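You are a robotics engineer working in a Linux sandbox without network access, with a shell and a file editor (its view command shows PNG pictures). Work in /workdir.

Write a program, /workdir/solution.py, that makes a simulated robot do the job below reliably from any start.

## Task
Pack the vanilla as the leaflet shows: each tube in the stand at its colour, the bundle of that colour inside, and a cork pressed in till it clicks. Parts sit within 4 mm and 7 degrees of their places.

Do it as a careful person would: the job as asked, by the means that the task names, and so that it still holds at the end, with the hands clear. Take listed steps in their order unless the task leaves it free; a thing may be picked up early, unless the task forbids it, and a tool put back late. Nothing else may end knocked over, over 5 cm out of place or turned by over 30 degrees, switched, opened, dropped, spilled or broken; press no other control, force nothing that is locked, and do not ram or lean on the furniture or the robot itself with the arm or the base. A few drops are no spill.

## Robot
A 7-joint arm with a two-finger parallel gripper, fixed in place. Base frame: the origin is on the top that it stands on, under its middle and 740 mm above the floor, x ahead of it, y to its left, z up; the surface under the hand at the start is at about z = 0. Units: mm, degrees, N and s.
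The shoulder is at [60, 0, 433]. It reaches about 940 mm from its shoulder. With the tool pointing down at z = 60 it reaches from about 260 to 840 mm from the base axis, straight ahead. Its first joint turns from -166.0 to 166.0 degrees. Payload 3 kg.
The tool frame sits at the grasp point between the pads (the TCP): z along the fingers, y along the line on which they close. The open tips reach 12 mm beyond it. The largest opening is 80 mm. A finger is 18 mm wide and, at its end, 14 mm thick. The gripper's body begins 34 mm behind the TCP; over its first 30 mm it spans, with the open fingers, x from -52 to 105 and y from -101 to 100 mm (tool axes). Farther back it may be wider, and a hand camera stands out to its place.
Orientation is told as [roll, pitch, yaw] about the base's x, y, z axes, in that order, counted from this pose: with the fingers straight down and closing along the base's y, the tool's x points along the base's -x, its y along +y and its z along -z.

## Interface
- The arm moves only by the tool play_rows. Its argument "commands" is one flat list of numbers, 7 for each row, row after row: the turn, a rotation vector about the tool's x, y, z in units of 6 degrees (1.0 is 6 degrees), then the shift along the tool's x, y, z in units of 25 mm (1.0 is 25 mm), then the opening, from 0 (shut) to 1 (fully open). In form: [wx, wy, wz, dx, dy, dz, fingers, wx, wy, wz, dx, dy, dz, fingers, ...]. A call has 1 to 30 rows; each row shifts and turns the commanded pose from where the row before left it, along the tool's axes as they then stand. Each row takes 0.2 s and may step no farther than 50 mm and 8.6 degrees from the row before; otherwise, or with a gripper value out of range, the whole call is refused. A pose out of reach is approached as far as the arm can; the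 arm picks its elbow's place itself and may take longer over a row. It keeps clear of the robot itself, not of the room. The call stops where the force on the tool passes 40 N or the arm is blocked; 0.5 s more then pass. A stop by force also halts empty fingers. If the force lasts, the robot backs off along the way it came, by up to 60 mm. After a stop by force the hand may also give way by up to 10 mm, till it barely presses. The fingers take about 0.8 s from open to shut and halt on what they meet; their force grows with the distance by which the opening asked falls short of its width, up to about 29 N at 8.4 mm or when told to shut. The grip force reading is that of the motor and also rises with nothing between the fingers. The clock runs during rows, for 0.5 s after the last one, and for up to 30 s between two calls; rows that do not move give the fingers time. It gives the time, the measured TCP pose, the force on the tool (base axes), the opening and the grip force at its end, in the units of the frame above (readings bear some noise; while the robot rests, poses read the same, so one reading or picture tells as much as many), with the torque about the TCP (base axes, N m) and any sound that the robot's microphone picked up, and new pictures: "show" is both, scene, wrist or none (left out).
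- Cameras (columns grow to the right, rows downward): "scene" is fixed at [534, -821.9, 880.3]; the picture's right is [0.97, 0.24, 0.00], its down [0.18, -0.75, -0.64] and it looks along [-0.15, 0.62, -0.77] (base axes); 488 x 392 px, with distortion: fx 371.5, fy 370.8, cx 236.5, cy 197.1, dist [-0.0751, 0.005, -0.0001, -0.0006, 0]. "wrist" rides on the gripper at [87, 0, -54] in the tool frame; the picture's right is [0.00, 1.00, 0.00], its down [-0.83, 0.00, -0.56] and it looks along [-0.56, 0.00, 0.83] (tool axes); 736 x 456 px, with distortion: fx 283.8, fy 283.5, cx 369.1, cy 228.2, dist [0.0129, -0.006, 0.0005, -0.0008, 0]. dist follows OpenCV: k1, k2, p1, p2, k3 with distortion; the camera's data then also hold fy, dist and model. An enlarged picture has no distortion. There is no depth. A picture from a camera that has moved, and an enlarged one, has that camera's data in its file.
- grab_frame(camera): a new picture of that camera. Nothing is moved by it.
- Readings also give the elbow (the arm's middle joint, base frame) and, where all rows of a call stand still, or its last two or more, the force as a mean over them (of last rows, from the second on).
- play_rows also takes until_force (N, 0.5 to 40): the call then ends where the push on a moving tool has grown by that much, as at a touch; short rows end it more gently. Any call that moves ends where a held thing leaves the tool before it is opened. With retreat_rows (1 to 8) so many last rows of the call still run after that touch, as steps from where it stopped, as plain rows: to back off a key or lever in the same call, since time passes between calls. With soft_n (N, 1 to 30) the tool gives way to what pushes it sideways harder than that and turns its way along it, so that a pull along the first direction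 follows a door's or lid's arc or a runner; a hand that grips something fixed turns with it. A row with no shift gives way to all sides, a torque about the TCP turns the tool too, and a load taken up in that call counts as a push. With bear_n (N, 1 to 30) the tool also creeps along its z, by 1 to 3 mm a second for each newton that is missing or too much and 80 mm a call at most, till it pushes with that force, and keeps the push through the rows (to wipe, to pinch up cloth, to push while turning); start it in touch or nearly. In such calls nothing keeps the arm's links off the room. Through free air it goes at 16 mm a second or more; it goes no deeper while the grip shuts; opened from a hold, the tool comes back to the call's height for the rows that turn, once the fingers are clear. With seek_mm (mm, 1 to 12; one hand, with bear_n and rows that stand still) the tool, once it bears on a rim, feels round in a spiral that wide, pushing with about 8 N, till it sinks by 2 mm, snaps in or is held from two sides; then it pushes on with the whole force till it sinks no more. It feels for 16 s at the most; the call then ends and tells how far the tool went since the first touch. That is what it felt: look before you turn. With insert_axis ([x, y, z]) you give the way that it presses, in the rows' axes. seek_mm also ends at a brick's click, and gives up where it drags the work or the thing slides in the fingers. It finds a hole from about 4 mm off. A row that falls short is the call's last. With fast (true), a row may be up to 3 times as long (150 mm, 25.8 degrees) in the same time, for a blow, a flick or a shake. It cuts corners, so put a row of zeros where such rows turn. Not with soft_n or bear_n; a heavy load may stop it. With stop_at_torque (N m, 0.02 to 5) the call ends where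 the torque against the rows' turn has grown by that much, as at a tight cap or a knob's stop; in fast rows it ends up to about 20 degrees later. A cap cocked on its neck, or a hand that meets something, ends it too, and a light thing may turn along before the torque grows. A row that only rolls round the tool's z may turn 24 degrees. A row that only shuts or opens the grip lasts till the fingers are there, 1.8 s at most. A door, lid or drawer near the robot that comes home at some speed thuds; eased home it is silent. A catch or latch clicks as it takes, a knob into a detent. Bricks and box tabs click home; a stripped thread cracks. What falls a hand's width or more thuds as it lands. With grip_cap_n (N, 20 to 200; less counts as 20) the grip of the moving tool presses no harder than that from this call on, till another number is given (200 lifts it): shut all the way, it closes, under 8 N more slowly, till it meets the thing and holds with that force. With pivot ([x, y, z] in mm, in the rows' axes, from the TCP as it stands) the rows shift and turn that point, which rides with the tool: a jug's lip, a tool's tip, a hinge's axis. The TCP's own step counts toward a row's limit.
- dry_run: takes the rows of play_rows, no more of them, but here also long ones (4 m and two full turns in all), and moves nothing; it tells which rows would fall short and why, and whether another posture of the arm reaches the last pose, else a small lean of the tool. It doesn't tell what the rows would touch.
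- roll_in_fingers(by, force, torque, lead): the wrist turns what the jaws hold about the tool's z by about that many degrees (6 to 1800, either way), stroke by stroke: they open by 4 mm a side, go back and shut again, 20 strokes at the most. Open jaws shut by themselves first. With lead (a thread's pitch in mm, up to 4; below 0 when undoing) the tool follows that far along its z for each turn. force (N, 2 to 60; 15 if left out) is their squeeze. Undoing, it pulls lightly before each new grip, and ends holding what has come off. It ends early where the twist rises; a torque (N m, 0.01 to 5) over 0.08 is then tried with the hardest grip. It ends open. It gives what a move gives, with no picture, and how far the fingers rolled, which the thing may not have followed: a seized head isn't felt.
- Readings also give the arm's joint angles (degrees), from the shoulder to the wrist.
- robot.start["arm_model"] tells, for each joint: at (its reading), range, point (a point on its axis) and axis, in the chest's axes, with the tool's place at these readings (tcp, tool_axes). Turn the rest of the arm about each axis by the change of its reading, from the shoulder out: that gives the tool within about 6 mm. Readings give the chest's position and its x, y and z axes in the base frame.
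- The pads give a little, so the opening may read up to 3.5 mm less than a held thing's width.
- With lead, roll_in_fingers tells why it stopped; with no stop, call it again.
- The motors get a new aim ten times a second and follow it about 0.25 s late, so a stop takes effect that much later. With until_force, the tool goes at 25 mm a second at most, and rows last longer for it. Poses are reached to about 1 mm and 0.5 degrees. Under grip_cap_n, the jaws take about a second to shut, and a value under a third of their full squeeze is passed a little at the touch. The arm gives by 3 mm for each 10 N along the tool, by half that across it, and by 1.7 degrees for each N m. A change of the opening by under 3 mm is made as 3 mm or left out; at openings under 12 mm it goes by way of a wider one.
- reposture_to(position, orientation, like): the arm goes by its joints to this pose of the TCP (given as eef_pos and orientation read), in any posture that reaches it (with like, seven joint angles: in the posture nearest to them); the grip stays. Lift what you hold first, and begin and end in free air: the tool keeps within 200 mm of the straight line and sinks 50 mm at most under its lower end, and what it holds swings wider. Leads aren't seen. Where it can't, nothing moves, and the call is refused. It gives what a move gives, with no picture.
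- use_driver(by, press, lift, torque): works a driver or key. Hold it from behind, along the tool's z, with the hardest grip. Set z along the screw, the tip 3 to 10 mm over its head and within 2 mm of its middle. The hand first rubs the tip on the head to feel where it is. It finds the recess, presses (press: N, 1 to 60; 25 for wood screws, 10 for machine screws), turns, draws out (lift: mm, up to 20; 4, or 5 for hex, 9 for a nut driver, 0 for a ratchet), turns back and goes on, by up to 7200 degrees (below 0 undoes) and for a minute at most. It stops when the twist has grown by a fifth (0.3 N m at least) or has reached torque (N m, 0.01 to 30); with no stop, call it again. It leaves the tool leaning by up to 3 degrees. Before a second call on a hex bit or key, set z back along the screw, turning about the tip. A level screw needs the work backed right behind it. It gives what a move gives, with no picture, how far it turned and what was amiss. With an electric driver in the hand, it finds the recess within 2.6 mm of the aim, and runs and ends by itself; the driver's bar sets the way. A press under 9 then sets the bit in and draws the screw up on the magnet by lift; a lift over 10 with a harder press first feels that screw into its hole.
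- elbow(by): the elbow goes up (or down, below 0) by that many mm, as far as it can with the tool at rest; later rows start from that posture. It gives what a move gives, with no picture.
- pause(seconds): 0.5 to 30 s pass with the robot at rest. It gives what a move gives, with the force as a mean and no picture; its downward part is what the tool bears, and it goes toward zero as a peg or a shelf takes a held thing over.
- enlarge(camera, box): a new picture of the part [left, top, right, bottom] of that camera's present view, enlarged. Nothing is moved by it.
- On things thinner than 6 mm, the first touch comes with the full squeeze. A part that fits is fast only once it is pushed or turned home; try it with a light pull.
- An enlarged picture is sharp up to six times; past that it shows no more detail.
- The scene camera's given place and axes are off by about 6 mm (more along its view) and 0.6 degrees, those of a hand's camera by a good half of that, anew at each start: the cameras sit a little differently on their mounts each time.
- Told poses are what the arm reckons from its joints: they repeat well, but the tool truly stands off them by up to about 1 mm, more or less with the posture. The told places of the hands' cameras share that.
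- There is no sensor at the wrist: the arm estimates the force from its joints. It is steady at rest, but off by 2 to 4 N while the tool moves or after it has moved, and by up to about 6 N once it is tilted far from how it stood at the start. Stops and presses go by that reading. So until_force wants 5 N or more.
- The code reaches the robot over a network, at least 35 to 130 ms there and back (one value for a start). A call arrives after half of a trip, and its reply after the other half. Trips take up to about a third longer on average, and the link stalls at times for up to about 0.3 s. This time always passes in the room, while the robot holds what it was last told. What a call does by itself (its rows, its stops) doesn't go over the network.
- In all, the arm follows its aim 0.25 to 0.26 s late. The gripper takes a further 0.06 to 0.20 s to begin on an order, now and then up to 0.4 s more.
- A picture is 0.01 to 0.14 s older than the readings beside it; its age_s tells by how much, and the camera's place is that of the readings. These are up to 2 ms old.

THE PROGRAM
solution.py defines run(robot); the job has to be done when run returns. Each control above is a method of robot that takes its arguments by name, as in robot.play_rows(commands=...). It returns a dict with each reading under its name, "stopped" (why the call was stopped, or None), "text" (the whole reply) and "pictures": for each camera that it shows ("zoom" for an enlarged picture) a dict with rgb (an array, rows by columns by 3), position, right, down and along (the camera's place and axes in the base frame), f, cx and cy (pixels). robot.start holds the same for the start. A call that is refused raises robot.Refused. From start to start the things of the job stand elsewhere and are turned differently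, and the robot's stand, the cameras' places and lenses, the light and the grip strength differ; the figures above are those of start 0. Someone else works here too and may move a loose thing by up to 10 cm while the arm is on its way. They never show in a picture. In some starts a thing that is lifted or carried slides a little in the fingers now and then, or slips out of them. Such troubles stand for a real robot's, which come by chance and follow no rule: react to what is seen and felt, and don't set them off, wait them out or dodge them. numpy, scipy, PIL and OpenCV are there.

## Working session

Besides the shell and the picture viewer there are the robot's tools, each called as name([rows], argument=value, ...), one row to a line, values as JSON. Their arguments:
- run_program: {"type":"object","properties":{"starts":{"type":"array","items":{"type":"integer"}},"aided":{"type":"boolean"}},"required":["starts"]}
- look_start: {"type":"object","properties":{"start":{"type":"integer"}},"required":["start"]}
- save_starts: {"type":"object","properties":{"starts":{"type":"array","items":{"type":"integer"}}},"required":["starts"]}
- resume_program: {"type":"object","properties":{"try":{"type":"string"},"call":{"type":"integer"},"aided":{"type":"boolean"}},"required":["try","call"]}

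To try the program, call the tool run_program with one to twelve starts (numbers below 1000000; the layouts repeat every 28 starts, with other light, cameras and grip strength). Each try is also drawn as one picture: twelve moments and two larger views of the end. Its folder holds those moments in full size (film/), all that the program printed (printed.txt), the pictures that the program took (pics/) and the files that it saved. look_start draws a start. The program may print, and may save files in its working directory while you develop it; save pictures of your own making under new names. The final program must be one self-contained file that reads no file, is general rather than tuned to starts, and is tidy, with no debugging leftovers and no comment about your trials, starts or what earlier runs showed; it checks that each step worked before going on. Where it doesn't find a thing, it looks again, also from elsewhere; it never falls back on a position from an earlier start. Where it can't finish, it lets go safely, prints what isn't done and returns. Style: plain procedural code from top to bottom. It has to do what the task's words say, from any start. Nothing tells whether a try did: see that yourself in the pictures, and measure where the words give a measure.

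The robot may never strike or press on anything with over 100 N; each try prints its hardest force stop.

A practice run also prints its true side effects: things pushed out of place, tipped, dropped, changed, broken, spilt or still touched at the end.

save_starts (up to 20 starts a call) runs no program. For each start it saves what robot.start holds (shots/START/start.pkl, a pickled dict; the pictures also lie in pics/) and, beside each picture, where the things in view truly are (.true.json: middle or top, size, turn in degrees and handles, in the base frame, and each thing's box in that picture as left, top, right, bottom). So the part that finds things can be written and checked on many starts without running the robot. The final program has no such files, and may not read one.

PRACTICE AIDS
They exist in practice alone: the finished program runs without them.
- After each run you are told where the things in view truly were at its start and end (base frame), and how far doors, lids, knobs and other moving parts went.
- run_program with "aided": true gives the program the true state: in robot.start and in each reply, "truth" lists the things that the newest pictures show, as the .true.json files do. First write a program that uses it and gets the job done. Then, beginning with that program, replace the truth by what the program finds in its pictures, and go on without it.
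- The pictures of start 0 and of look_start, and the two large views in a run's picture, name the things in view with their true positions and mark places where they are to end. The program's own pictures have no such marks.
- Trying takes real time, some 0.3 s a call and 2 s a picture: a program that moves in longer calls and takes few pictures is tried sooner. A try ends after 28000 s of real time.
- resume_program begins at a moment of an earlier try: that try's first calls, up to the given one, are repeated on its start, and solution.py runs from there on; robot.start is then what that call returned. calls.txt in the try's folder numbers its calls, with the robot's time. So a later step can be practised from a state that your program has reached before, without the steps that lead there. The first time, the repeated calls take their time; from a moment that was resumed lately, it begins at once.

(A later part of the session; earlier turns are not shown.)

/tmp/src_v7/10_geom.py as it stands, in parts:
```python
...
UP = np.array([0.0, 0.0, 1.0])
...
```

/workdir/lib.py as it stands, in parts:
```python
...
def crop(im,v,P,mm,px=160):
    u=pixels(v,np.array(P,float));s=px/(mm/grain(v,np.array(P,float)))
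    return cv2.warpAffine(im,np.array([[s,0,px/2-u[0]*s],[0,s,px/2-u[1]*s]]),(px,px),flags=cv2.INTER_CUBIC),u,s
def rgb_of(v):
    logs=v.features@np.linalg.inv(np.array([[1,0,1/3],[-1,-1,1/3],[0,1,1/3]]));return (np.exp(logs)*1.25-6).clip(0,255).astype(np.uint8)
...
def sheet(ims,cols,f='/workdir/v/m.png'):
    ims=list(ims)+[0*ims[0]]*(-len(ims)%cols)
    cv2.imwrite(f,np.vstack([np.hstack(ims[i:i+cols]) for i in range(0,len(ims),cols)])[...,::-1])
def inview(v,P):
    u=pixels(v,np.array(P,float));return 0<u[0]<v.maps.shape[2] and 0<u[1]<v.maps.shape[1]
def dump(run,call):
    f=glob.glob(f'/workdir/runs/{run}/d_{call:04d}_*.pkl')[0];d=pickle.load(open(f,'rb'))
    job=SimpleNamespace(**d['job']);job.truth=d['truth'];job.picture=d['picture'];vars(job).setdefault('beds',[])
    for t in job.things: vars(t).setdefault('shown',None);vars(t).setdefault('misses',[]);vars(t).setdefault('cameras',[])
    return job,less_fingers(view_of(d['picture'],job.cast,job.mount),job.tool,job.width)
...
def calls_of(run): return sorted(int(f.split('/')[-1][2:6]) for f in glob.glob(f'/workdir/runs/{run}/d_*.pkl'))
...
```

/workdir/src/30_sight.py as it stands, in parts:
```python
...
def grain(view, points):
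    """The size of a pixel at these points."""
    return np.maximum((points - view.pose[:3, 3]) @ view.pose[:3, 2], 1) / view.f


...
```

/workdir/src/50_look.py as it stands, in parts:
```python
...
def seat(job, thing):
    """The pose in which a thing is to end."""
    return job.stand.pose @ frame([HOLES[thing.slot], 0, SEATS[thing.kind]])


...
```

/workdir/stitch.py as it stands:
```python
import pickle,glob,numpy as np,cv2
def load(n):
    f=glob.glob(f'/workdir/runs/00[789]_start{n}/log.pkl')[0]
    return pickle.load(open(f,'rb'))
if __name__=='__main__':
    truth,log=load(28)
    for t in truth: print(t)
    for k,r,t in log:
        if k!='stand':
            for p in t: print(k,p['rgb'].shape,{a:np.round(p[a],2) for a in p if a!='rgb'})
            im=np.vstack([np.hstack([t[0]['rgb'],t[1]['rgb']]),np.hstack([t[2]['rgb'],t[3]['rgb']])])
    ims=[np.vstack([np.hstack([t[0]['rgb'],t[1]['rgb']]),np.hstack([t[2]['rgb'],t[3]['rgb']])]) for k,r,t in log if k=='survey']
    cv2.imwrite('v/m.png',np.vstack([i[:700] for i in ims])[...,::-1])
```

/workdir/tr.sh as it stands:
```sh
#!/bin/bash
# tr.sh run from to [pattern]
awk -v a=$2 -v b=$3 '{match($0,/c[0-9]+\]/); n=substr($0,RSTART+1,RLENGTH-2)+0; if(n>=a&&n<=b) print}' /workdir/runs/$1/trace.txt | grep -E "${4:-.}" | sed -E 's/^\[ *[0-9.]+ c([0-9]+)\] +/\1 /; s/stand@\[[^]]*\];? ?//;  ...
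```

run_program(starts=[58,59,72,77,97,61,66], aided=true)

```text
start 58: the program ran to its end; ended at 1761 s after 965 calls; force stops 0; side effects: none; picture: runs/031_start58/film.png
truly, at the start (base frame, mm): vanilla stand middle [276.0, 548.0, 17.0], turned 65.0 degrees; red label tube middle [429.0, 691.0, 75.0], turned -104.0 degrees; red tied vanilla bundle middle [287.0, 241.0, 22.0], turned -95.0 degrees; yellow label tube middle [227.0, 763.0, 75.0], turned 2.0 degrees; yellow tied vanilla bundle middle [296.0, 345.0, 22.0], turned -95.0 degrees; green label tube middle [331.0, 763.0, 75.0], turned -117.0 degrees; green tied vanilla bundle middle [283.0, 190.0, 22.0], turned -95.0 degrees; blue label tube middle [414.0, 795.0, 75.0], turned 8.0 degrees; blue tied vanilla bundle middle [292.0, 293.0, 22.0], turned -95.0 degrees; cork stopper middle [422.0, 557.0, 13.0], turned -35.0 degrees; cork stopper middle [236.0, 85.0, 13.0], turned -75.0 degrees; cork stopper middle [154.0, 349.0, 13.0], turned -26.0 degrees; cork stopper middle [351.0, 97.0, 13.0], turned -120.0 degrees; drying rest middle [290.0, 267.0, 7.0], turned -95.0 degrees
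truly, at the end (base frame, mm): vanilla stand middle [276.0, 548.0, 17.0], turned 65.0 degrees; red label tube middle [235.0, 458.0, 83.0], turned -93.0 degrees; red tied vanilla bundle middle [234.0, 461.0, 77.0], turned 117.0 degrees; yellow label tube middle [263.0, 518.0, 83.0], turned -45.0 degrees; yellow tied vanilla bundle middle [262.0, 519.0, 77.0], turned -126.0 degrees; green label tube middle [291.0, 578.0, 83.0], turned 27.0 degrees; green tied vanilla bundle middle [291.0, 579.0, 77.0], turned 90.0 degrees; blue label tube middle [318.0, 638.0, 83.0], turned -136.0 degrees; blue tied vanilla bundle middle [321.0, 638.0, 77.0], turned -69.0 degrees; cork stopper middle [318.0, 638.0, 159.0], turned 26.0 degrees; cork stopper middle [263.0, 518.0, 159.0], turned 173.0 degrees; cork stopper middle [235.0, 458.0, 159.0], turned -39.0 degrees; cork stopper middle [342.0, 523.0, 16.0], turned -5.0 degrees; vanilla leaflet middle [593.0, 526.0, 133.0], turned -90.0 degrees; drying rest middle [290.0, 267.0, 7.0], turned -95.0 degrees
drop blue tube [359.0, 631.0, 148.0]
Setback: the blue tube slipped out of the fingers.
Setback: the fingers met something on the way to the blue tube.
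Setback: the fingers met something on the way to the blue tube.
Setback: the fingers met something on the way to the blue tube.
Setback: the fingers met something on the way to the blue tube.
Setback: the fingers met something on the way to the blue tube.
Setback: the fingers met something on the way to the blue tube.
drop yellow bundle [310.0, 463.0, 205.0]
Setback: the yellow bundle slipped out of the fingers.
Setback: the yellow bundle had to be freed first.
Setback: the yellow bundle had to be freed first.
drop blue bundle [358.0, 655.0, 259.0]
Setback: the blue bundle slipped out of the fingers.
drop cork [296.0, 350.0, 63.0]
Setback: the cork slipped out of the fingers.
drop cork [250.0, 552.0, 209.0]
Setback: the cork slipped out of the fingers.
Setback: the cork can't be brought there as it is held.
drop cork [340.0, 549.0, 230.0]
Setback: the cork slipped out of the fingers.
Setback: the cork is nowhere to be seen.
Setback: the cork is nowhere to be seen.
Not done: the cork at green.
clock 1761.0 calls 965 pictures 154 MB 440

start 59: the program ran to its end; ended at 1098 s after 533 calls; force stops 0; side effects: none; picture: runs/031_start59/film.png
truly, at the start (base frame, mm): vanilla stand middle [433.0, 250.0, 17.0], turned 98.0 degrees; red label tube middle [116.0, 347.0, 75.0], turned -146.0 degrees; red tied vanilla bundle middle [654.0, 306.0, 22.0], turned -13.0 degrees; yellow label tube middle [75.0, 256.0, 75.0], turned -117.0 degrees; yellow tied vanilla bundle middle [552.0, 330.0, 22.0], turned -13.0 degrees; green label tube middle [185.0, 302.0, 75.0], turned -127.0 degrees; green tied vanilla bundle middle [704.0, 294.0, 22.0], turned -13.0 degrees; blue label tube middle [32.0, 381.0, 75.0], turned -19.0 degrees; blue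 tied vanilla bundle middle [603.0, 318.0, 22.0], turned -13.0 degrees; cork stopper middle [759.0, 83.0, 13.0], turned 60.0 degrees; cork stopper middle [183.0, 232.0, 13.0], turned 26.0 degrees; cork stopper middle [551.0, 72.0, 13.0], turned -138.0 degrees; cork stopper middle [792.0, 282.0, 13.0], turned 147.0 degrees
truly, at the end (base frame, mm): vanilla stand middle [433.0, 250.0, 17.0], turned 98.0 degrees; red label tube middle [448.0, 152.0, 83.0], turned 154.0 degrees; red tied vanilla bundle middle [447.0, 152.0, 77.0], turned 107.0 degrees; yellow label tube middle [438.0, 217.0, 83.0], turned -57.0 degrees; yellow tied vanilla bundle middle [439.0, 217.0, 77.0], turned 69.0 degrees; green label tube middle [428.0, 283.0, 83.0], turned 113.0 degrees; green tied vanilla bundle middle [483.0, 254.0, 8.0], turned -175.0 degrees; blue label tube middle [419.0, 348.0, 83.0], turned -103.0 degrees; blue tied vanilla bundle middle [420.0, 349.0, 77.0], turned 129.0 degrees; cork stopper middle [448.0, 152.0, 159.0], turned 85.0 degrees; cork stopper middle [183.0, 232.0, 13.0], turned 26.0 degrees; cork stopper middle [438.0, 217.0, 159.0], turned -150.0 degrees; cork stopper middle [419.0, 348.0, 159.0], turned -139.0 degrees; drying rest middle [628.0, 312.0, 7.0], turned -13.0 degrees; vanilla leaflet middle [308.0, 594.0, 133.0], turned 0.0 degrees
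drop red bundle [420.0, 167.0, 282.0]
Setback: the red bundle slipped out of the fingers.
drop green bundle [436.0, 257.0, 277.0]
Setback: the green bundle slipped out of the fingers.
Setback: the green bundle had to be freed first.
Setback: the green bundle had to be freed first.
Setback: the green bundle had to be freed first.
Setback: the green bundle had to be freed first.
Setback: the hand can't get at the green bundle.
Setback: the hand can't get at the green bundle.
drop cork [758.0, 81.0, 86.0]
Setback: the cork slipped out of the fingers.
Not done: the bundle at green.
Not done: the cork at green.
clock 1098.3 calls 532 pictures 76 MB 440

start 72: the program ran to its end; ended at 1765 s after 988 calls; force stops 0; side effects: vn cork0 on the floor; picture: runs/031_start72/film.png
truly, at the start (base frame, mm): vanilla stand middle [290.0, -269.0, 17.0], turned 72.0 degrees; red label tube middle [409.0, -30.0, 75.0], turned -84.0 degrees; red tied vanilla bundle middle [337.0, -575.0, 22.0], turned -78.0 degrees; yellow label tube middle [242.0, 126.0, 75.0], turned 38.0 degrees; yellow tied vanilla bundle middle [315.0, -473.0, 22.0], turned -78.0 degrees; green label tube middle [212.0, 1.0, 75.0], turned 171.0 degrees; green tied vanilla bundle middle [348.0, -626.0, 22.0], turned -78.0 degrees; blue label tube middle [341.0, 79.0, 75.0], turned 70.0 degrees; blue tied vanilla bundle middle [326.0, -524.0, 22.0], turned -78.0 degrees; cork stopper middle [422.0, -320.0, 13.0], turned 96.0 degrees; cork stopper middle [173.0, -509.0, 13.0], turned 135.0 degrees; cork stopper middle [125.0, -212.0, 13.0], turned 101.0 degrees; cork stopper middle [163.0, -734.0, 13.0], turned 159.0 degrees; vanilla leaflet middle [562.0, -255.0, 133.0], turned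 -90.0 degrees; mug middle [590.0, 270.0, 48.0], turned 60.0 degrees
truly, at the end (base frame, mm): vanilla stand middle [290.0, -269.0, 17.0], turned 72.0 degrees; red label tube middle [258.0, -363.0, 83.0], turned -143.0 degrees; red tied vanilla bundle middle [258.0, -364.0, 77.0], turned 149.0 degrees; yellow label tube middle [280.0, -301.0, 83.0], turned 122.0 degrees; yellow tied vanilla bundle middle [280.0, -300.0, 77.0], turned 119.0 degrees; green label tube middle [301.0, -237.0, 83.0], turned 172.0 degrees; green tied vanilla bundle middle [300.0, -236.0, 77.0], turned -174.0 degrees; blue label tube middle [322.0, -174.0, 83.0], turned -112.0 degrees; blue tied vanilla bundle middle [322.0, -174.0, 77.0], turned 156.0 degrees; cork stopper middle [301.0, -237.0, 159.0], turned 171.0 degrees; cork stopper middle [258.0, -363.0, 159.0], turned -19.0 degrees; cork stopper middle [322.0, -174.0, 159.0], turned -160.0 degrees; vanilla leaflet middle [562.0, -255.0, 133.0], turned -90.0 degrees; drying rest middle [332.0, -550.0, 7.0], turned -78.0 degrees
drop blue tube [306.0, -166.0, 168.0]
Setback: the blue tube slipped out of the fingers.
Setback: the blue tube slipped out of the fingers.
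drop blue bundle [297.0, -149.0, 285.0]
Setback: the blue bundle slipped out of the fingers.
Setback: the blue bundle slipped out of the fingers.
drop cork [284.0, -346.0, 215.0]
Setback: the cork slipped out of the fingers.
Setback: the cork is nowhere to be seen.
drop cork [322.0, -494.0, 63.0]
Setback: the cork slipped out of the fingers.
Setback: the cork is nowhere to be seen.
Setback: the cork is nowhere to be seen.
Not done: the cork at yellow.
clock 1765.4 calls 988 pictures 167 MB 440

start 77: the program ran to its end; ended at 1043 s after 587 calls; force stops 0; side effects: none; picture: runs/031_start77/film.png
truly, at the start (base frame, mm): vanilla stand middle [402.0, 345.0, 17.0], turned 52.0 degrees; red label tube middle [166.0, 384.0, 75.0], turned 51.0 degrees; red tied vanilla bundle middle [668.0, 326.0, 22.0], turned -4.0 degrees; yellow label tube middle [62.0, 361.0, 75.0], turned -8.0 degrees; yellow tied vanilla bundle middle [564.0, 333.0, 22.0], turned -4.0 degrees; green label tube middle [228.0, 346.0, 75.0], turned -148.0 degrees; green tied vanilla bundle middle [720.0, 323.0, 22.0], turned -4.0 degrees; blue label tube middle [123.0, 258.0, 75.0], turned -136.0 degrees; blue tied vanilla bundle middle [616.0, 330.0, 22.0], turned -4.0 degrees; cork stopper middle [671.0, 209.0, 13.0], turned 146.0 degrees; cork stopper middle [248.0, 195.0, 13.0], turned 6.0 degrees; cork stopper middle [621.0, 108.0, 13.0], turned 160.0 degrees; cork stopper middle [671.0, 491.0, 13.0], turned 103.0 degrees; vanilla leaflet middle [338.0, 594.0, 133.0], turned 1.0 degrees; mug middle [-170.0, 590.0, 48.0], turned 150.0 degrees
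truly, at the end (base frame, mm): vanilla stand middle [402.0, 345.0, 17.0], turned 52.0 degrees; red label tube middle [340.0, 268.0, 83.0], turned 15.0 degrees; red tied vanilla bundle middle [341.0, 268.0, 77.0], turned 78.0 degrees; yellow label tube middle [382.0, 319.0, 83.0], turned -55.0 degrees; yellow tied vanilla bundle middle [381.0, 320.0, 77.0], turned -90.0 degrees; green label tube middle [423.0, 371.0, 83.0], turned -149.0 degrees; green tied vanilla bundle middle [423.0, 371.0, 77.0], turned -90.0 degrees; blue label tube middle [464.0, 422.0, 83.0], turned -28.0 degrees; blue tied vanilla bundle middle [465.0, 423.0, 77.0], turned -114.0 degrees; cork stopper middle [423.0, 371.0, 159.0], turned 172.0 degrees; cork stopper middle [340.0, 268.0, 159.0], turned 31.0 degrees; cork stopper middle [382.0, 319.0, 159.0], turned -159.0 degrees; cork stopper middle [464.0, 422.0, 159.0], turned 92.0 degrees; vanilla leaflet middle [338.0, 594.0, 133.0], turned 1.0 degrees; drying rest middle [642.0, 328.0, 7.0], turned -4.0 degrees
drop cork [334.0, 248.0, 235.0]
Setback: the cork slipped out of the fingers.
drop cork [382.0, 318.0, 213.0]
Setback: the cork slipped out of the fingers.
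Setback: the cork is nowhere to be seen.
All four tubes are in the stand, filled and corked.
clock 1043.0 calls 586 pictures 91 MB 440

start 97: the program ran to its end; ended at 1103 s after 602 calls; force stops 0; side effects: none; picture: runs/031_start97/film.png
truly, at the start (base frame, mm): vanilla stand middle [300.0, 233.0, 17.0], turned -138.0 degrees; red tied vanilla bundle middle [582.0, 247.0, 22.0], turned 0.0 degrees; yellow label tube middle [22.0, 308.0, 75.0], turned 174.0 degrees; yellow tied vanilla bundle middle [478.0, 248.0, 22.0], turned 0.0 degrees; green label tube middle [92.0, 294.0, 75.0], turned -83.0 degrees; green tied vanilla bundle middle [634.0, 247.0, 22.0], turned 0.0 degrees; blue tied vanilla bundle middle [530.0, 247.0, 22.0], turned 0.0 degrees; cork stopper middle [582.0, 365.0, 13.0], turned -127.0 degrees; cork stopper middle [791.0, 88.0, 13.0], turned 65.0 degrees; cork stopper middle [564.0, 92.0, 13.0], turned 92.0 degrees; cork stopper middle [812.0, 299.0, 13.0], turned 142.0 degrees; drying rest middle [556.0, 247.0, 7.0], turned 0.0 degrees
truly, at the end (base frame, mm): vanilla stand middle [300.0, 233.0, 17.0], turned -138.0 degrees; red label tube middle [374.0, 299.0, 83.0], turned 134.0 degrees; red tied vanilla bundle middle [372.0, 300.0, 77.0], turned -50.0 degrees; yellow label tube middle [324.0, 255.0, 83.0], turned 158.0 degrees; yellow tied vanilla bundle middle [324.0, 254.0, 77.0], turned -78.0 degrees; green label tube middle [275.0, 211.0, 83.0], turned -155.0 degrees; green tied vanilla bundle middle [276.0, 209.0, 77.0], turned 102.0 degrees; blue label tube middle [227.0, 166.0, 83.0], turned 136.0 degrees; blue tied vanilla bundle middle [227.0, 166.0, 77.0], turned 95.0 degrees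; cork stopper middle [374.0, 299.0, 159.0], turned -115.0 degrees; cork stopper middle [324.0, 255.0, 159.0], turned 109.0 degrees; cork stopper middle [275.0, 211.0, 159.0], turned 104.0 degrees; cork stopper middle [227.0, 166.0, 159.0], turned 59.0 degrees; vanilla leaflet middle [361.0, 568.0, 133.0], turned -2.0 degrees; drying rest middle [556.0, 247.0, 7.0], turned 0.0 degrees
drop yellow tube [333.0, 266.0, 161.0]
Setback: the yellow tube slipped out of the fingers.
Setback: the yellow tube slipped out of the fingers.
drop cork [325.0, 254.0, 213.0]
Setback: the cork slipped out of the fingers.
Setback: the cork is nowhere to be seen.
Setback: the cork didn't go in.
Setback: the cork didn't go in.
All four tubes are in the stand, filled and corked.
clock 1103.2 calls 602 pictures 100 MB 440

start 61: the program ran to its end; ended at 1374 s after 732 calls; force stops 0; side effects: none; picture: runs/031_start61/film.png
truly, at the start (base frame, mm): vanilla stand middle [393.0, -69.0, 17.0], turned 127.0 degrees; red label tube middle [343.0, 140.0, 75.0], turned -164.0 degrees; red tied vanilla bundle middle [616.0, -271.0, 22.0], turned -36.0 degrees; yellow label tube middle [272.0, 213.0, 75.0], turned 153.0 degrees; yellow tied vanilla bundle middle [533.0, -209.0, 22.0], turned -36.0 degrees; green label tube middle [239.0, 51.0, 15.0], turned 102.0 degrees; green tied vanilla bundle middle [658.0, -301.0, 22.0], turned -36.0 degrees; blue label tube middle [313.0, 296.0, 75.0], turned 151.0 degrees; blue tied vanilla bundle middle [574.0, -240.0, 22.0], turned -36.0 degrees; cork stopper middle [680.0, -107.0, 13.0], turned 130.0 degrees; cork stopper middle [265.0, -189.0, 13.0], turned -163.0 degrees; cork stopper middle [655.0, -438.0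, 13.0], turned -125.0 degrees; cork stopper middle [386.0, -303.0, 13.0], turned -68.0 degrees; drying rest middle [595.0, -255.0, 7.0], turned -36.0 degrees; vanilla leaflet middle [568.0, 162.0, 133.0], turned -44.0 degrees
truly, at the end (base frame, mm): vanilla stand middle [393.0, -69.0, 17.0], turned 127.0 degrees; red label tube middle [453.0, -148.0, 83.0], turned 130.0 degrees; red tied vanilla bundle middle [453.0, -147.0, 77.0], turned 55.0 degrees; yellow label tube middle [413.0, -95.0, 83.0], turned 116.0 degrees; yellow tied vanilla bundle middle [413.0, -97.0, 77.0], turned -150.0 degrees; green label tube middle [373.0, -43.0, 83.0], turned 151.0 degrees; green tied vanilla bundle middle [372.0, -45.0, 77.0], turned 78.0 degrees; blue label tube middle [333.0, 9.0, 83.0], turned -125.0 degrees; blue tied vanilla bundle middle [334.0, 10.0, 77.0], turned 156.0 degrees; cork stopper middle [373.0, -43.0, 159.0], turned 140.0 degrees; cork stopper middle [413.0, -95.0, 159.0], turned 149.0 degrees; cork stopper middle [510.0, -176.0, 17.0], turned 80.0 degrees; cork stopper middle [453.0, -148.0, 159.0], turned -5.0 degrees; drying rest middle [595.0, -255.0, 7.0], turned -36.0 degrees; vanilla leaflet middle [568.0, 162.0, 133.0], turned -44.0 degrees
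drop blue bundle [496.0, -66.0, 320.0]
Setback: the blue bundle slipped out of the fingers.
drop blue bundle [334.0, -17.0, 275.0]
Setback: the blue bundle slipped out of the fingers.
Setback: the blue bundle isn't where it was.
Setback: the blue bundle isn't where it was.
Setback: the blue bundle isn't where it was.
drop cork [484.0, -169.0, 248.0]
Setback: the cork slipped out of the fingers.
Setback: the cork had to be freed first.
Setback: the cork slipped out of the fingers.
drop cork [508.0, -190.0, 64.0]
Setback: the cork slipped out of the fingers.
Setback: the hand can't get at the cork.
Setback: the hand can't get at the cork.
Not done: the cork at blue.
clock 1374.0 calls 731 pictures 108 MB 440

start 66: the program ran to its end; ended at 1984 s after 1148 calls; force stops 1, the hardest at 42 N; side effects: none; picture: runs/031_start66/film.png
truly, at the start (base frame, mm): vanilla stand middle [352.0, -81.0, 17.0], turned -89.0 degrees; red label tube middle [403.0, 153.0, 75.0], turned -60.0 degrees; red tied vanilla bundle middle [623.0, -208.0, 22.0], turned -60.0 degrees; yellow label tube middle [272.0, 314.0, 75.0], turned 42.0 degrees; yellow tied vanilla bundle middle [571.0, -118.0, 22.0], turned -60.0 degrees; green label tube middle [279.0, 104.0, 75.0], turned -72.0 degrees; green tied vanilla bundle middle [649.0, -253.0, 22.0], turned -60.0 degrees; blue label tube middle [310.0, 207.0, 75.0], turned 19.0 degrees; blue tied vanilla bundle middle [597.0, -163.0, 22.0], turned -60.0 degrees; cork stopper middle [438.0, 99.0, 13.0], turned 43.0 degrees; cork stopper middle [463.0, 32.0, 13.0], turned 53.0 degrees; cork stopper middle [697.0, -460.0, 13.0], turned -50.0 degrees; cork stopper middle [499.0, -295.0, 13.0], turned -61.0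 degrees; drying rest middle [610.0, -186.0, 7.0], turned -60.0 degrees
truly, at the end (base frame, mm): vanilla stand middle [352.0, -81.0, 17.0], turned -89.0 degrees; red label tube middle [351.0, 18.0, 83.0], turned 13.0 degrees; red tied vanilla bundle middle [352.0, 20.0, 77.0], turned -114.0 degrees; yellow label tube middle [352.0, -48.0, 83.0], turned -127.0 degrees; yellow tied vanilla bundle middle [350.0, -48.0, 77.0], turned 65.0 degrees; green label tube middle [353.0, -114.0, 83.0], turned -81.0 degrees; green tied vanilla bundle middle [355.0, -115.0, 77.0], turned -121.0 degrees; blue label tube middle [353.0, -179.0, 83.0], turned -65.0 degrees; blue tied vanilla bundle middle [353.0, -179.0, 77.0], turned 53.0 degrees; cork stopper middle [351.0, 18.0, 159.0], turned -9.0 degrees; cork stopper middle [353.0, -179.0, 159.0], turned 25.0 degrees; cork stopper middle [353.0, -114.0, 169.0], turned 75.0 degrees; cork stopper middle [352.0, -48.0, 159.0], turned 16.0 degrees
drop yellow tube [318.0, -33.0, 150.0]
Setback: the yellow tube slipped out of the fingers.
drop green tube [340.0, -110.0, 179.0]
Setback: the green tube slipped out of the fingers.
drop green bundle [364.0, -138.0, 281.0]
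Setback: the green bundle slipped out of the fingers.
drop cork [513.0, -84.0, 280.0]
Setback: the cork slipped out of the fingers.
drop cork [381.0, -59.0, 225.0]
Setback: the cork slipped out of the fingers.
drop cork [607.0, -155.0, 64.0]
Setback: the cork slipped out of the fingers.
Setback: the cork doesn't show in one place twice.
Setback: the cork isn't where it was.
Setback: the cork doesn't show in one place twice.
Setback: the cork isn't where it was.
drop cork [370.0, -183.0, 224.0]
Setback: the cork slipped out of the fingers.
Not done: the cork at green.
clock 1983.5 calls 1146 pictures 164 MB 440
```

```bash
cd /workdir; grep -n "TEST DROP" runs/031_start66/trace.txt | tail -3; grep -n "pack cork" runs/031_start66/trace.txt; grep -n "TEST DROP" runs/031_start58/trace.txt | tail -1;  grep -n "TEST DROP" runs/031_start61/trace.txt | tail -1; grep -n "TEST DROP" runs/031_start59/trace.txt
```

```text
468:[ 815.4 c454]         !TEST DROP cork [381.0, -59.0, 225.0]
598:[1053.2 c587]         !TEST DROP cork [607.0, -155.0, 64.0]
880:[1658.9 c927]         !TEST DROP cork [370.0, -183.0, 224.0]
354:[ 639.8 c350]  pack cork
394:[ 692.5 c384]  pack cork
576:[1015.7 c563]  pack cork
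858:[1623.1 c907]  pack cork
964:[1808.7 c1011]  pack cork
721:[1295.8 c675]         !TEST DROP cork [340.0, 549.0, 230.0]
633:[1183.3 c642]         !TEST DROP cork [508.0, -190.0, 64.0]
183:[ 340.1 c183]         !TEST DROP red bundle [420.0, 167.0, 282.0]
284:[ 537.6 c289]         !TEST DROP green bundle [436.0, 257.0, 277.0]
438:[ 917.0 c414]         !TEST DROP cork [758.0, 80.7, 85.5]
```

```bash
cd /workdir && W=200 ./tr.sh 031_start66 800 1150 'DROP|RAISED|measure|!|press|lies|shows|pack|put |take|glide' | head -120
```

```text
801 !play_rows stopped: stopped in row 12: the force on the tool changed by as much as was asked heard: None F [-0.1,0.1,3.1] pos [353.4,-113.2,202] w 0.0
801 glide  False to [352.8,-113.5,182] off [0.6,0.3,20] push 3.1 w 0.0
809 glide  True to [354.4,-115.3,256.1] off [-1.9,1.5,-9.9] push 1.6 w 0.0
815 shows_seated cork False
821 shows_seated cork False
826 shows_seated cork True
826 press cork
830 !play_rows stopped: stopped in row 11: the force on the tool changed by as much as was asked heard: None F [0,-1.1,2.3] pos [352.7,-113.4,201.9] w 0.0
830 glide  False to [352.8,-113.5,182] off [-0.1,0.1,19.9] push 2.3 w 0.0
839 !play_rows stopped: stopped in row 2: the force on the tool passed its limit at 42 N (the readings are from after the stop) heard: None F [-0.3,-0.7,4.6] pos [356.1,-116.6,201.8] w 0.6
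840 glide  True to [356.1,-116.6,256.8] off [-0.3,0.6,-0.8] push 1.4 w 0.0
844 shows_seated cork False
850 shows_seated cork False
855 shows_seated cork True
855 press cork
859 !play_rows stopped: stopped in row 12: the force on the tool changed by as much as was asked heard: None F [1.7,0,2.9] pos [353.4,-113.9,201.4] w 0.0
859 glide  False to [353.1,-113.6,182] off [0.3,-0.3,19.4] push 2.9 w 0.0
867 glide  True to [355.1,-115,255.9] off [-2.1,1.9,-9.8] push 0.3 w 0.0
871 shows_seated cork False
877 shows_seated cork True
877 press cork
881 !play_rows stopped: stopped in row 12: the force on the tool changed by as much as was asked heard: None F [1.5,-0.9,3.2] pos [353.6,-113.4,201.6] w 0.0
881 glide  False to [353,-113.4,182] off [0.6,0,19.6] push 3.2 w 0.0
889 glide  True to [354.5,-115.3,255.6] off [-1.3,1.9,-9.8] push 0.6 w 0.0
895 shows_seated cork False
902 shows_seated cork False
907 shows_seated cork True
907 pack cork
907 take cork
918 glide  True to [463.6,31,58] off [-0.3,0.7,-0.5] push 0.8 w 56.4
919 glide  True to [463.6,31,25] off [0.4,-1,-0.2] push 2.3 w 56.4
921 glide  True to [464.1,30,84.9] off [-0.1,0.1,0.3] push 2.4 w 33.0
921 put cork
925 measure_load cork True cork@[354,-178,201] grip [-1.8,0.2,25.1] rot [0,0.6,0] axis [-0.008,-0.004,1]
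926 glide  True to [367.1,-183.9,235.5] off [1.1,-0,0.4] push 1.4 w 33.0
927 !TEST DROP cork [370,-183,224]
928 put cork RAISED RuntimeError('the cork slipped out of the fingers')
929 glide  True to [368.2,-183.9,285.8] off [-0.7,-0.3,0.1] push 1.3 w 0.0
930 take cork
946 glide  True to [466.9,-249.5,37.3] off [0.2,0.6,0.1] push 2.5 w 56.1
947 glide  True to [449.5,-230.1,17] off [0.2,-1.2,0.1] push 0.9 w 56.1
949 glide  True to [449.7,-231.3,77] off [-0.3,0.6,0.5] push -2.1 w 32.7
949 put cork
953 measure_load cork True cork@[437,-434,62]t101 grip [-3.6,0,6.8] rot [0,-128.4,-0] axis [-0.334,-0.925,-0.183]
954 glide  True to [439.8,-426.3,43.8] off [-0.5,-0.8,0.3] push 3.7 w 32.7
955 glide  True to [439.8,-426.3,23.4] off [0.2,0.9,0] push 3.2 w 32.7
956 measure_load cork True cork@[438,-431,19]t100 grip [-3.7,0,6.7] rot [0,-128.5,-0] axis [-0.335,-0.927,-0.171]
958 glide  True to [448.9,-400.6,71.6] off [0.1,-0.3,0] push 2.2 w 45.6
958 take cork
975 glide  True to [434.9,-441.5,51.6] off [-0.9,-0.3,-0.1] push 1.1 w 55.5
976 glide  True to [438.1,-430.6,20.6] off [1.4,0.3,-0.1] push 1.4 w 55.5
978 glide  True to [439.5,-430.3,80.5] off [-0.6,-0.4,-0.1] push 0.9 w 33.0
978 put cork
984 measure_load cork True cork@[352,-178,211] e[-1.8,0.7,8.8] grip [1.7,-0,15.7] rot [-0,46.3,-0] axis [-0.019,0.004,1]
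987 measure_load cork True cork@[353,-179,201] e[-1.6,0.2,8.4] grip [1.7,-0.2,15.7] rot [-0,46.3,-0] axis [-0.002,0.002,1]
988 glide  True to [354.9,-179.8,178.7] off [0,0.2,0.4] push 1.2 w 33.0
989 !play_rows stopped: stopped in row 6: the force on the tool changed by as much as was asked heard: None F [-0.2,-1.7,3.5] pos [355.4,-180.3,171.7] w 33.0
989 glide  False to [354.9,-179.8,156.7] off [0.5,-0.5,15] push 3.5 w 33.0
990 measure_load cork True cork@[354,-179,169] e[-1,0.7,8.4] grip [1.7,-0.3,15.8] rot [-0,47.1,-0] axis [-0.014,0.007,1]
992 !play_rows stopped: stopped in row 3: the force on the tool changed by as much as was asked heard: None F [1.3,-0.5,5.1] pos [357.6,-186,171.4] w 33.0
992 glide  False to [357.2,-185.6,156.8] off [0.4,-0.4,14.6] push 5.1 w 33.0
993 measure_load cork True cork@[358,-186,162] grip [-0.6,-0.2,22.7] rot [-0,42.7,-0] axis [0.061,-0.03,0.998]
995 glide  True to [392.9,-201.8,208.9] off [-0.2,0.2,0] push -0.9 w 45.9
995 press cork
1000 !play_rows stopped: stopped in row 19: the force on the tool changed by as much as was asked heard: None F [0.8,-0.4,2.5] pos [354.1,-179.5,186.4] w 0.0
1000 glide  False to [353.4,-178.9,182] off [0.7,-0.6,4.4] push 2.5 w 0.0
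1005 !play_rows stopped: None heard: snap F [-0.4,-0.1,17.3] pos [354.9,-179.9,185.1] w 0.0
1006 glide  True to [354.9,-179.9,240.1] off [-2.2,0.9,-6.2] push 0.5 w 0.0
1011 shows_seated cork True
1011 pack cork
1011 press cork
1015 !play_rows stopped: stopped in row 12: the force on the tool changed by as much as was asked heard: None F [0.6,-0.5,2.4] pos [353.1,-113.5,201.6] w 0.0
1015 glide  False to [353,-113.4,182] off [0.1,-0.1,19.6] push 2.4 w 0.0
1024 glide  True to [356.7,-115.3,255.9] off [-3.1,1.6,-11.4] push 0.6 w 0.0
1027 shows_seated cork False
1033 shows_seated cork False
1038 shows_seated cork True
1038 press cork
1042 !play_rows stopped: stopped in row 11: the force on the tool changed by as much as was asked heard: None F [1.1,-0.7,3.6] pos [353.1,-113.9,201.7] w 0.0
1042 glide  False to [352.9,-113.6,182] off [0.2,-0.3,19.7] push 3.6 w 0.0
1050 glide  True to [354.9,-115.8,256.2] off [-1.5,2.5,-10] push 2.4 w 0.0
1054 shows_seated cork False
1060 shows_seated cork False
1065 shows_seated cork True
1065 press cork
1069 !play_rows stopped: stopped in row 12: the force on the tool changed by as much as was asked heard: None F [1.2,-0.4,2.7] pos [353.3,-113.4,201.7] w 0.0
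1069 glide  False to [352.9,-113.5,182] off [0.4,0.1,19.7] push 2.7 w 0.0
1077 glide  True to [354.6,-115.5,256.1] off [-1.5,1.9,-9.6] push 2.0 w 0.0
1081 shows_seated cork False
1087 shows_seated cork False
1092 shows_seated cork True
1092 press cork
1096 !play_rows stopped: stopped in row 11: the force on the tool changed by as much as was asked heard: None F [0,-1.1,2.3] pos [352.8,-113.8,201.6] w 0.0
1096 glide  False to [352.9,-113.5,182] off [-0.1,-0.3,19.6] push 2.3 w 0.0
1104 glide  True to [355.1,-116.1,255.9] off [-2.1,2.2,-10.1] push 0.3 w 0.0
1108 shows_seated cork False
1114 shows_seated cork False
1119 shows_seated cork True
1119 press cork
1123 !play_rows stopped: stopped in row 12: the force on the tool changed by as much as was asked heard: None F [1,-3.3,4.4] pos [352.4,-113.9,201.5] w 0.0
1123 glide  False to [352.7,-113.8,182] off [-0.3,-0.1,19.5] push 4.4 w 0.0
1131 glide  True to [354.6,-116.2,256.1] off [-1.8,2.6,-9.8] push 0.7 w 0.0
1135 shows_seated cork False
1141 shows_seated cork False
1146 shows_seated cork True
```

View /workdir/runs/031_start66/film.png

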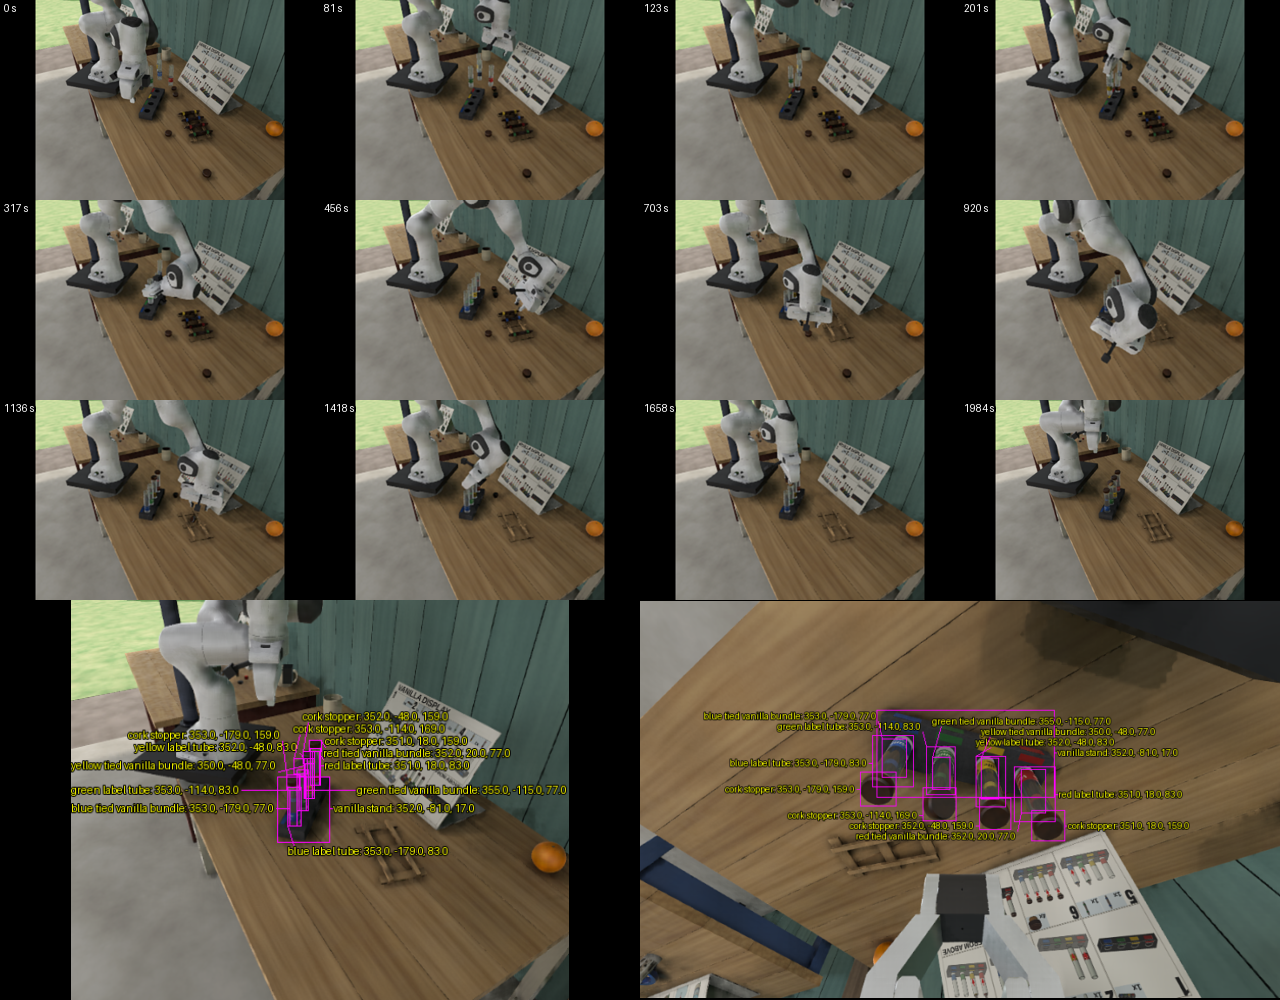

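```bash
cd /workdir && export OMP_NUM_THREADS=1 OPENBLAS_NUM_THREADS=1 && W=230 ./tr.sh 031_start66 586 800 'DROP|RAISED|measure|!|press|lies|shows|pack|put |take|plan_move|notice|set_fing' | tail -52
cat > tr1.py <<'E'
from lib import *
run='031_start66'
ims=[]
for c in [c for c in calls_of(run) if 770<c<860]:
    j,v=dump(run,c);t=j.things[10]
    P=seat(j,t)[:3,3]+25*UP
    if inview(v,P): ims.append(crop(rgb_of(v),v,P,130,240)[0]);print(c,end=' ')
sheet(ims[:12],6)
E
timeout 200 python3 tr1.py
```

```text
678 set_fingers  56 -> 56.4
681 notice  cork@[595,-163,14] e[-6.5,-4.8,-2.5]
681 plan_move cork cost 5.9 final True to [353,-114,146] up 1.0 grip [0,0,25] lean [0,30,0] open 56 q [-62,50,36,125,18,10,75]
682 set_fingers  56 -> 56.4
687 notice  cork@[602,-158,16]t65
687 plan_move cork cost 12.2 final True to [353,-114,146] up 1.0 grip [-2,0,22] lean [0,-65,0] open 56 q [5,43,-18,118,33,23,101]
688 set_fingers  56 -> 56.4
693 notice  cork@[594,-164,16]t65 e[-7.5,-6,-0.3]
693 plan_move cork cost 13.1 final True to [353,-114,146] up 1.0 grip [2,0,22] lean [0,65,0] open 56 q [4,43,-17,118,32,23,101]
694 set_fingers  56 -> 56.4
697 notice  cork@[603,-158,14] e[0.9,0.4,-2.5]
697 take cork RAISED RuntimeError("the cork doesn't show in one place twice")
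699 take cork
707 notice 
711 notice  cork@[465,32,14]; cork@[603,-158,14] e[0.9,0.4,-2.5]
711 plan_move cork cost 6.4 final True to [353,-114,146] up 1.0 grip [0,0,25] lean [0,45,0] open 56 q [-11,73,1,56,-12,95,-12]
712 set_fingers  56 -> 56.4
716 notice  cork@[594,-163,16]t65 e[-8.4,-5,-0.3]; cork@[465,32,14]
716 plan_move cork cost 14.4 final True to [353,-114,146] up 1.0 grip [-2,0,22] lean [0,-65,0] open 56 q [-21,41,3,120,-7,20,-42]
717 set_fingers  56 -> 56.4
722 notice  cork@[603,-160,16]t65 e[0.9,-1.8,-0.3]
722 plan_move cork cost 15.4 final True to [353,-114,146] up 1.0 grip [-2,0,22] lean [0,-65,0] open 56 q [-41,44,21,118,-37,24,-192]
723 set_fingers  56 -> 56.4
728 notice 
728 take cork RAISED RuntimeError("the cork isn't where it was")
730 take cork
738 notice 
742 notice  cork@[465,32,14]; cork@[603,-160,16]t65 e[0.9,-1.8,-0.3]
742 plan_move cork cost 15.8 final True to [353,-114,146] up 1.0 grip [2,0,22] lean [0,65,0] open 56 q [-21,41,4,120,-7,19,-32]
743 set_fingers  56 -> 56.4
746 notice  cork@[595,-163,14] e[-7.1,-5.1,-2.5]
746 plan_move cork cost 6.9 final True to [353,-114,146] up 1.0 grip [0,0,25] lean [0,30,0] open 56 q [6,48,-15,106,-21,45,-42]
747 set_fingers  56 -> 56.4
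751 notice  cork@[597,-162,14] e[-5.1,-3.8,-2.5]
754 set_fingers  0 -> 34.5
755 put cork
759 measure_load cork True cork@[357,-115,201] e[-0.9,2,-2.6] grip [-2.5,0.2,25.5] rot [0,38.4,0] axis [-0.14,0.031,0.99]
762 measure_load cork True cork@[350,-113,206] e[-4,2,1.6] grip [0.2,0.1,21.4] rot [0,39.8,0] axis [-0.028,0.006,1]
764 !play_rows stopped: stopped in row 4: the force on the tool changed by as much as was asked heard: None F [-0.8,-0.8,3.1] pos [353.3,-112.8,181.4] w 34.5
765 measure_load cork True cork@[355,-114,168] e[-1.7,2.5,-3.8] grip [-2.3,0.3,26.6] rot [0,39.5,0] axis [0.011,-0.002,1]
767 !play_rows stopped: stopped in row 3: the force on the tool changed by as much as was asked heard: None F [-0.2,-1,2.2] pos [350.3,-117.3,178.9] w 34.2
768 measure_load cork True cork@[352,-118,166] e[-1.5,1.9,-4.2] grip [-2.4,0.3,26.6] rot [0,39.5,0] axis [0.008,-0.003,1]
769 set_fingers  45.5 -> 45.3
770 press cork
771 set_fingers  0 -> 0.0
775 !play_rows stopped: stopped in row 12: the force on the tool changed by as much as was asked heard: None F [0,-2.6,2.8] pos [352.6,-113.2,202.2] w 0.0
790 notice  cork@[465,32,14]
790 shows_seated cork False
797 notice  cork@[465,32,14]
797 shows_seated cork True
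797 press cork
798 set_fingers  0 -> 0.0
790 797 815 821 826 844 850 855 
```

View /workdir/v/m.png

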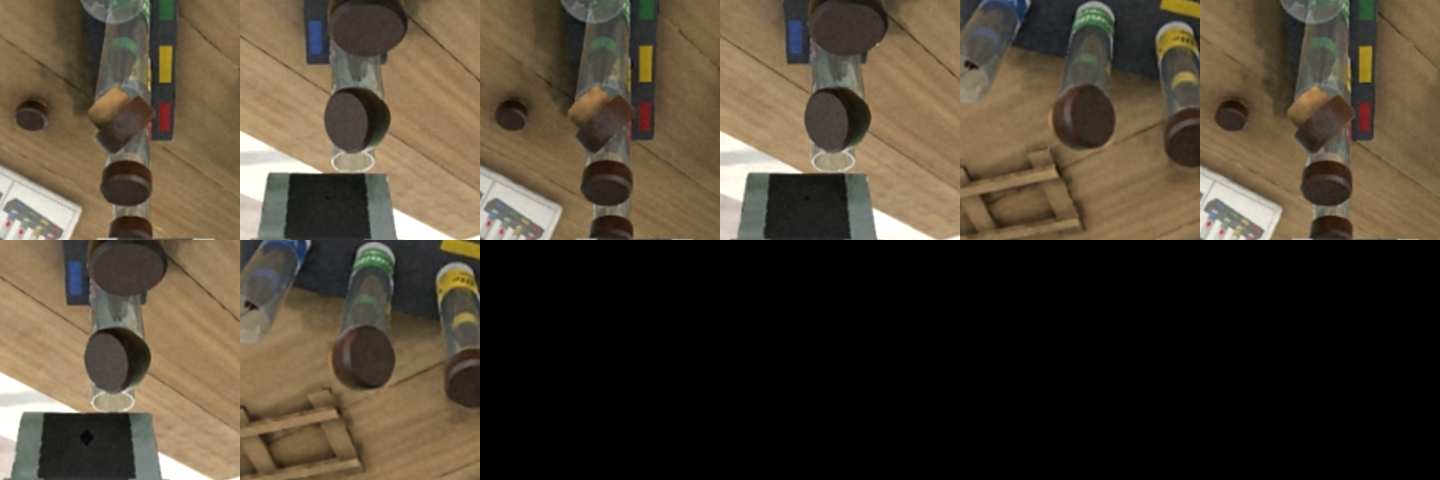

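```bash
cd /workdir && export OMP_NUM_THREADS=1 OPENBLAS_NUM_THREADS=1 && W=200 ./tr.sh 031_start58 672 770 'DROP|RAISED|!|press|lies|pack|put |take|plan_move|notice' | head -24; echo; W=220 ./tr.sh 031_start61 640 740 'DROP|RAISED|!|push|pack|put |take|plan_move|notice' | head -20; echo; W=220 ./tr.sh 031_start59 288 400 'DROP|RAISED|!|push|pack|put |take|plan_move|notice' | head -50
cat > tr1.py <<'E'
from lib import *
ims=[]
for run,a,b,P,n in (('031_start58',676,960,[342,523,16],12),('031_start61',643,690,[510,-176,17],3),('031_start59',350,400,[483,254,8],3)):
    P=np.array(P,float);k=0
    for c in [c for c in calls_of(run) if a<c<b]:
        j,v=dump(run,c)
        if inview(v,P) and k<n and grain(v,P)<1.6: ims.append(crop(rgb_of(v),v,P,130 if n>3 else 240,240)[0]);print(c,end=' ');k+=1
    ims+=[0*ims[0]]*(n-k)
sheet(ims,6)
E
timeout 200 python3 tr1.py
```

```text
675 !play_rows stopped: None heard: thud F [0,-0.1,1.6] pos [340,549.5,241.9] w 47.0
675 !TEST DROP cork [340,549,230]
676 put cork RAISED RuntimeError('the cork slipped out of the fingers')
678 take cork
681 notice 
688 notice  orange@[625,31,36]
691 notice 
695 notice  orange@[593,63,36]
698 notice  cork@[393,521,14]
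704 notice 
709 notice 
715 notice 
719 notice  cork@[393,521,14]; orange@[607,53,36] e[-2.9,1.7,1]
723 notice 
728 notice 
733 notice  cork@[393,521,14]
736 notice 
740 notice  orange@[609,62,36]
743 notice 
747 notice  cork@[393,521,14]
754 notice 
758 notice  orange@[609,62,36] e[-0.6,11,1]
762 notice 
767 notice 

642 !TEST DROP cork [508,-190,64]
643 put cork RAISED RuntimeError('the cork slipped out of the fingers')
644 glide  True to [507.2,-190.4,125.4] off [-0.5,0.1,-0.2] push -3.0 w 0.0
645 take cork
648 notice  orange@[948,-170,36]
654 notice  orange@[948,-170,36]
657 notice 
660 notice 
664 notice 
668 notice  mug@[737,-599,48]; orange@[948,-170,36] e[-13.2,-1.2,1]
671 notice  orange@[948,-170,36]
677 notice 
681 notice 
685 notice 
689 notice 
696 notice 
700 notice 
703 notice 
706 notice 
710 notice  cork@[510,-176,17]t90

288 glide  True to [444.8,258,310.8] off [0,0,0.1] push -0.6 w 15.6
289 !play_rows stopped: None heard: thud F [-0.6,-1.1,-0.4] pos [444.8,258,310.9] w 29.6
289 !TEST DROP green bundle [436,257,277]
290 put green bundle RAISED RuntimeError('the green bundle slipped out of the fingers')
291 take green bundle
294 notice  blue bundle@[603,317,22]; cork@[552,70,14] e[0.7,-2.2,0.5]; green bundle@[437,258,97]
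297 notice  cork@[552,70,14] e[0.7,-2.2,0.5]; cork@[184,231,13]; green bundle@[436,257,97]
297 plan_move green bundle None
297 plan_move green bundle None
297 push green bundle
304 glide  True to [411.9,240.9,148.1] off [-0.3,0.6,0.3] push 0.0 w 0.0
305 glide  True to [466.4,267.2,148.4] off [0.5,0,-0.2] push 0.1 w 0.0
306 glide  True to [461.9,264.9,193.2] off [0.4,-0.3,-0.2] push -1.1 w 0.0
306 take green bundle RAISED RuntimeError('the green bundle had to be freed first')
307 glide  True to [462.3,264.6,243] off [-0.7,-0.5,0] push -0.9 w 0.0
308 take green bundle
314 notice  blue bundle@[603,317,22]; cork@[791,281,14]; cork@[552,70,14] e[0.7,-2.2,0.5]
318 notice  blue bundle@[603,317,22]; cork@[757,83,13] e[-1.9,-0.4,0.5]; cork@[552,70,14] e[0.7,-2.2,0.5]; cork@[791,281,14]
323 notice  blue bundle@[603,317,22]; cork@[184,231,13]; green bundle@[480,296,9] e[0.6,-1.9,1]; orange@[834,590,36]
323 plan_move green bundle None
323 plan_move green bundle None
323 push green bundle
328 glide  True to [468,376.5,19.8] off [0.2,0.7,-0.1] push -1.2 w 0.0
329 glide  True to [491.1,321.2,19.7] off [-1.7,0.6,-0.6] push -1.0 w 0.0
330 glide  True to [487.3,326.9,64.1] off [-0.2,0.7,-0.1] push 0.0 w 0.0
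330 take green bundle RAISED RuntimeError('the green bundle had to be freed first')
331 glide  True to [487.1,327.6,114] off [0.1,0.4,0.2] push -0.2 w 0.0
332 take green bundle
335 notice  e[-1.3,-1.8,0]; blue bundle@[602,316,22] e[-1.3,-1.6,0]; cork@[552,70,14] e[0.7,-2.2,0.5]; green bundle@[490,245,9]
335 plan_move green bundle None
335 plan_move green bundle None
335 push green bundle
339 glide  True to [518.4,203.7,20.4] off [-0.1,0.3,-0.1] push 0.1 w 0.0
340 glide  True to [504.6,262.9,20.3] off [0.8,0.5,1] push -0.1 w 0.0
341 glide  True to [506.6,258,66.3] off [0.3,-0.3,-0.2] push -0.5 w 0.0
341 take green bundle RAISED RuntimeError('the green bundle had to be freed first')
342 glide  True to [506.9,257.7,116.1] off [-0.1,-0.4,0.1] push -0.6 w 0.0
343 take green bundle
352 notice  blue bundle@[602,316,22] e[-1.3,-1.6,0]; cork@[791,281,14]; green bundle@[486,249,9]
352 plan_move green bundle None
352 plan_move green bundle None
352 push green bundle
361 glide  True to [517.1,209.8,20.4] off [-0.4,0.5,0.1] push -0.7 w 0.0
362 glide  True to [499.5,268.3,20.5] off [0.8,0.6,1.2] push -0.3 w 0.0
363 glide  True to [501.9,263.6,66.7] off [0,-0.9,-0.8] push -1.1 w 0.0
363 take green bundle RAISED RuntimeError('the green bundle had to be freed first')
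364 glide  True to [501.9,262.7,115.9] off [0.3,0,-0.1] push 0.1 w 0.0
365 take green bundle
370 notice  blue bundle@[602,316,22] e[-1.3,-1.6,0]; cork@[791,281,14]; green bundle@[482,253,9]
370 plan_move green bundle None
681 688 691 695 715 733 736 740 747 778 782 788 648 654 657 352 370 374 
```

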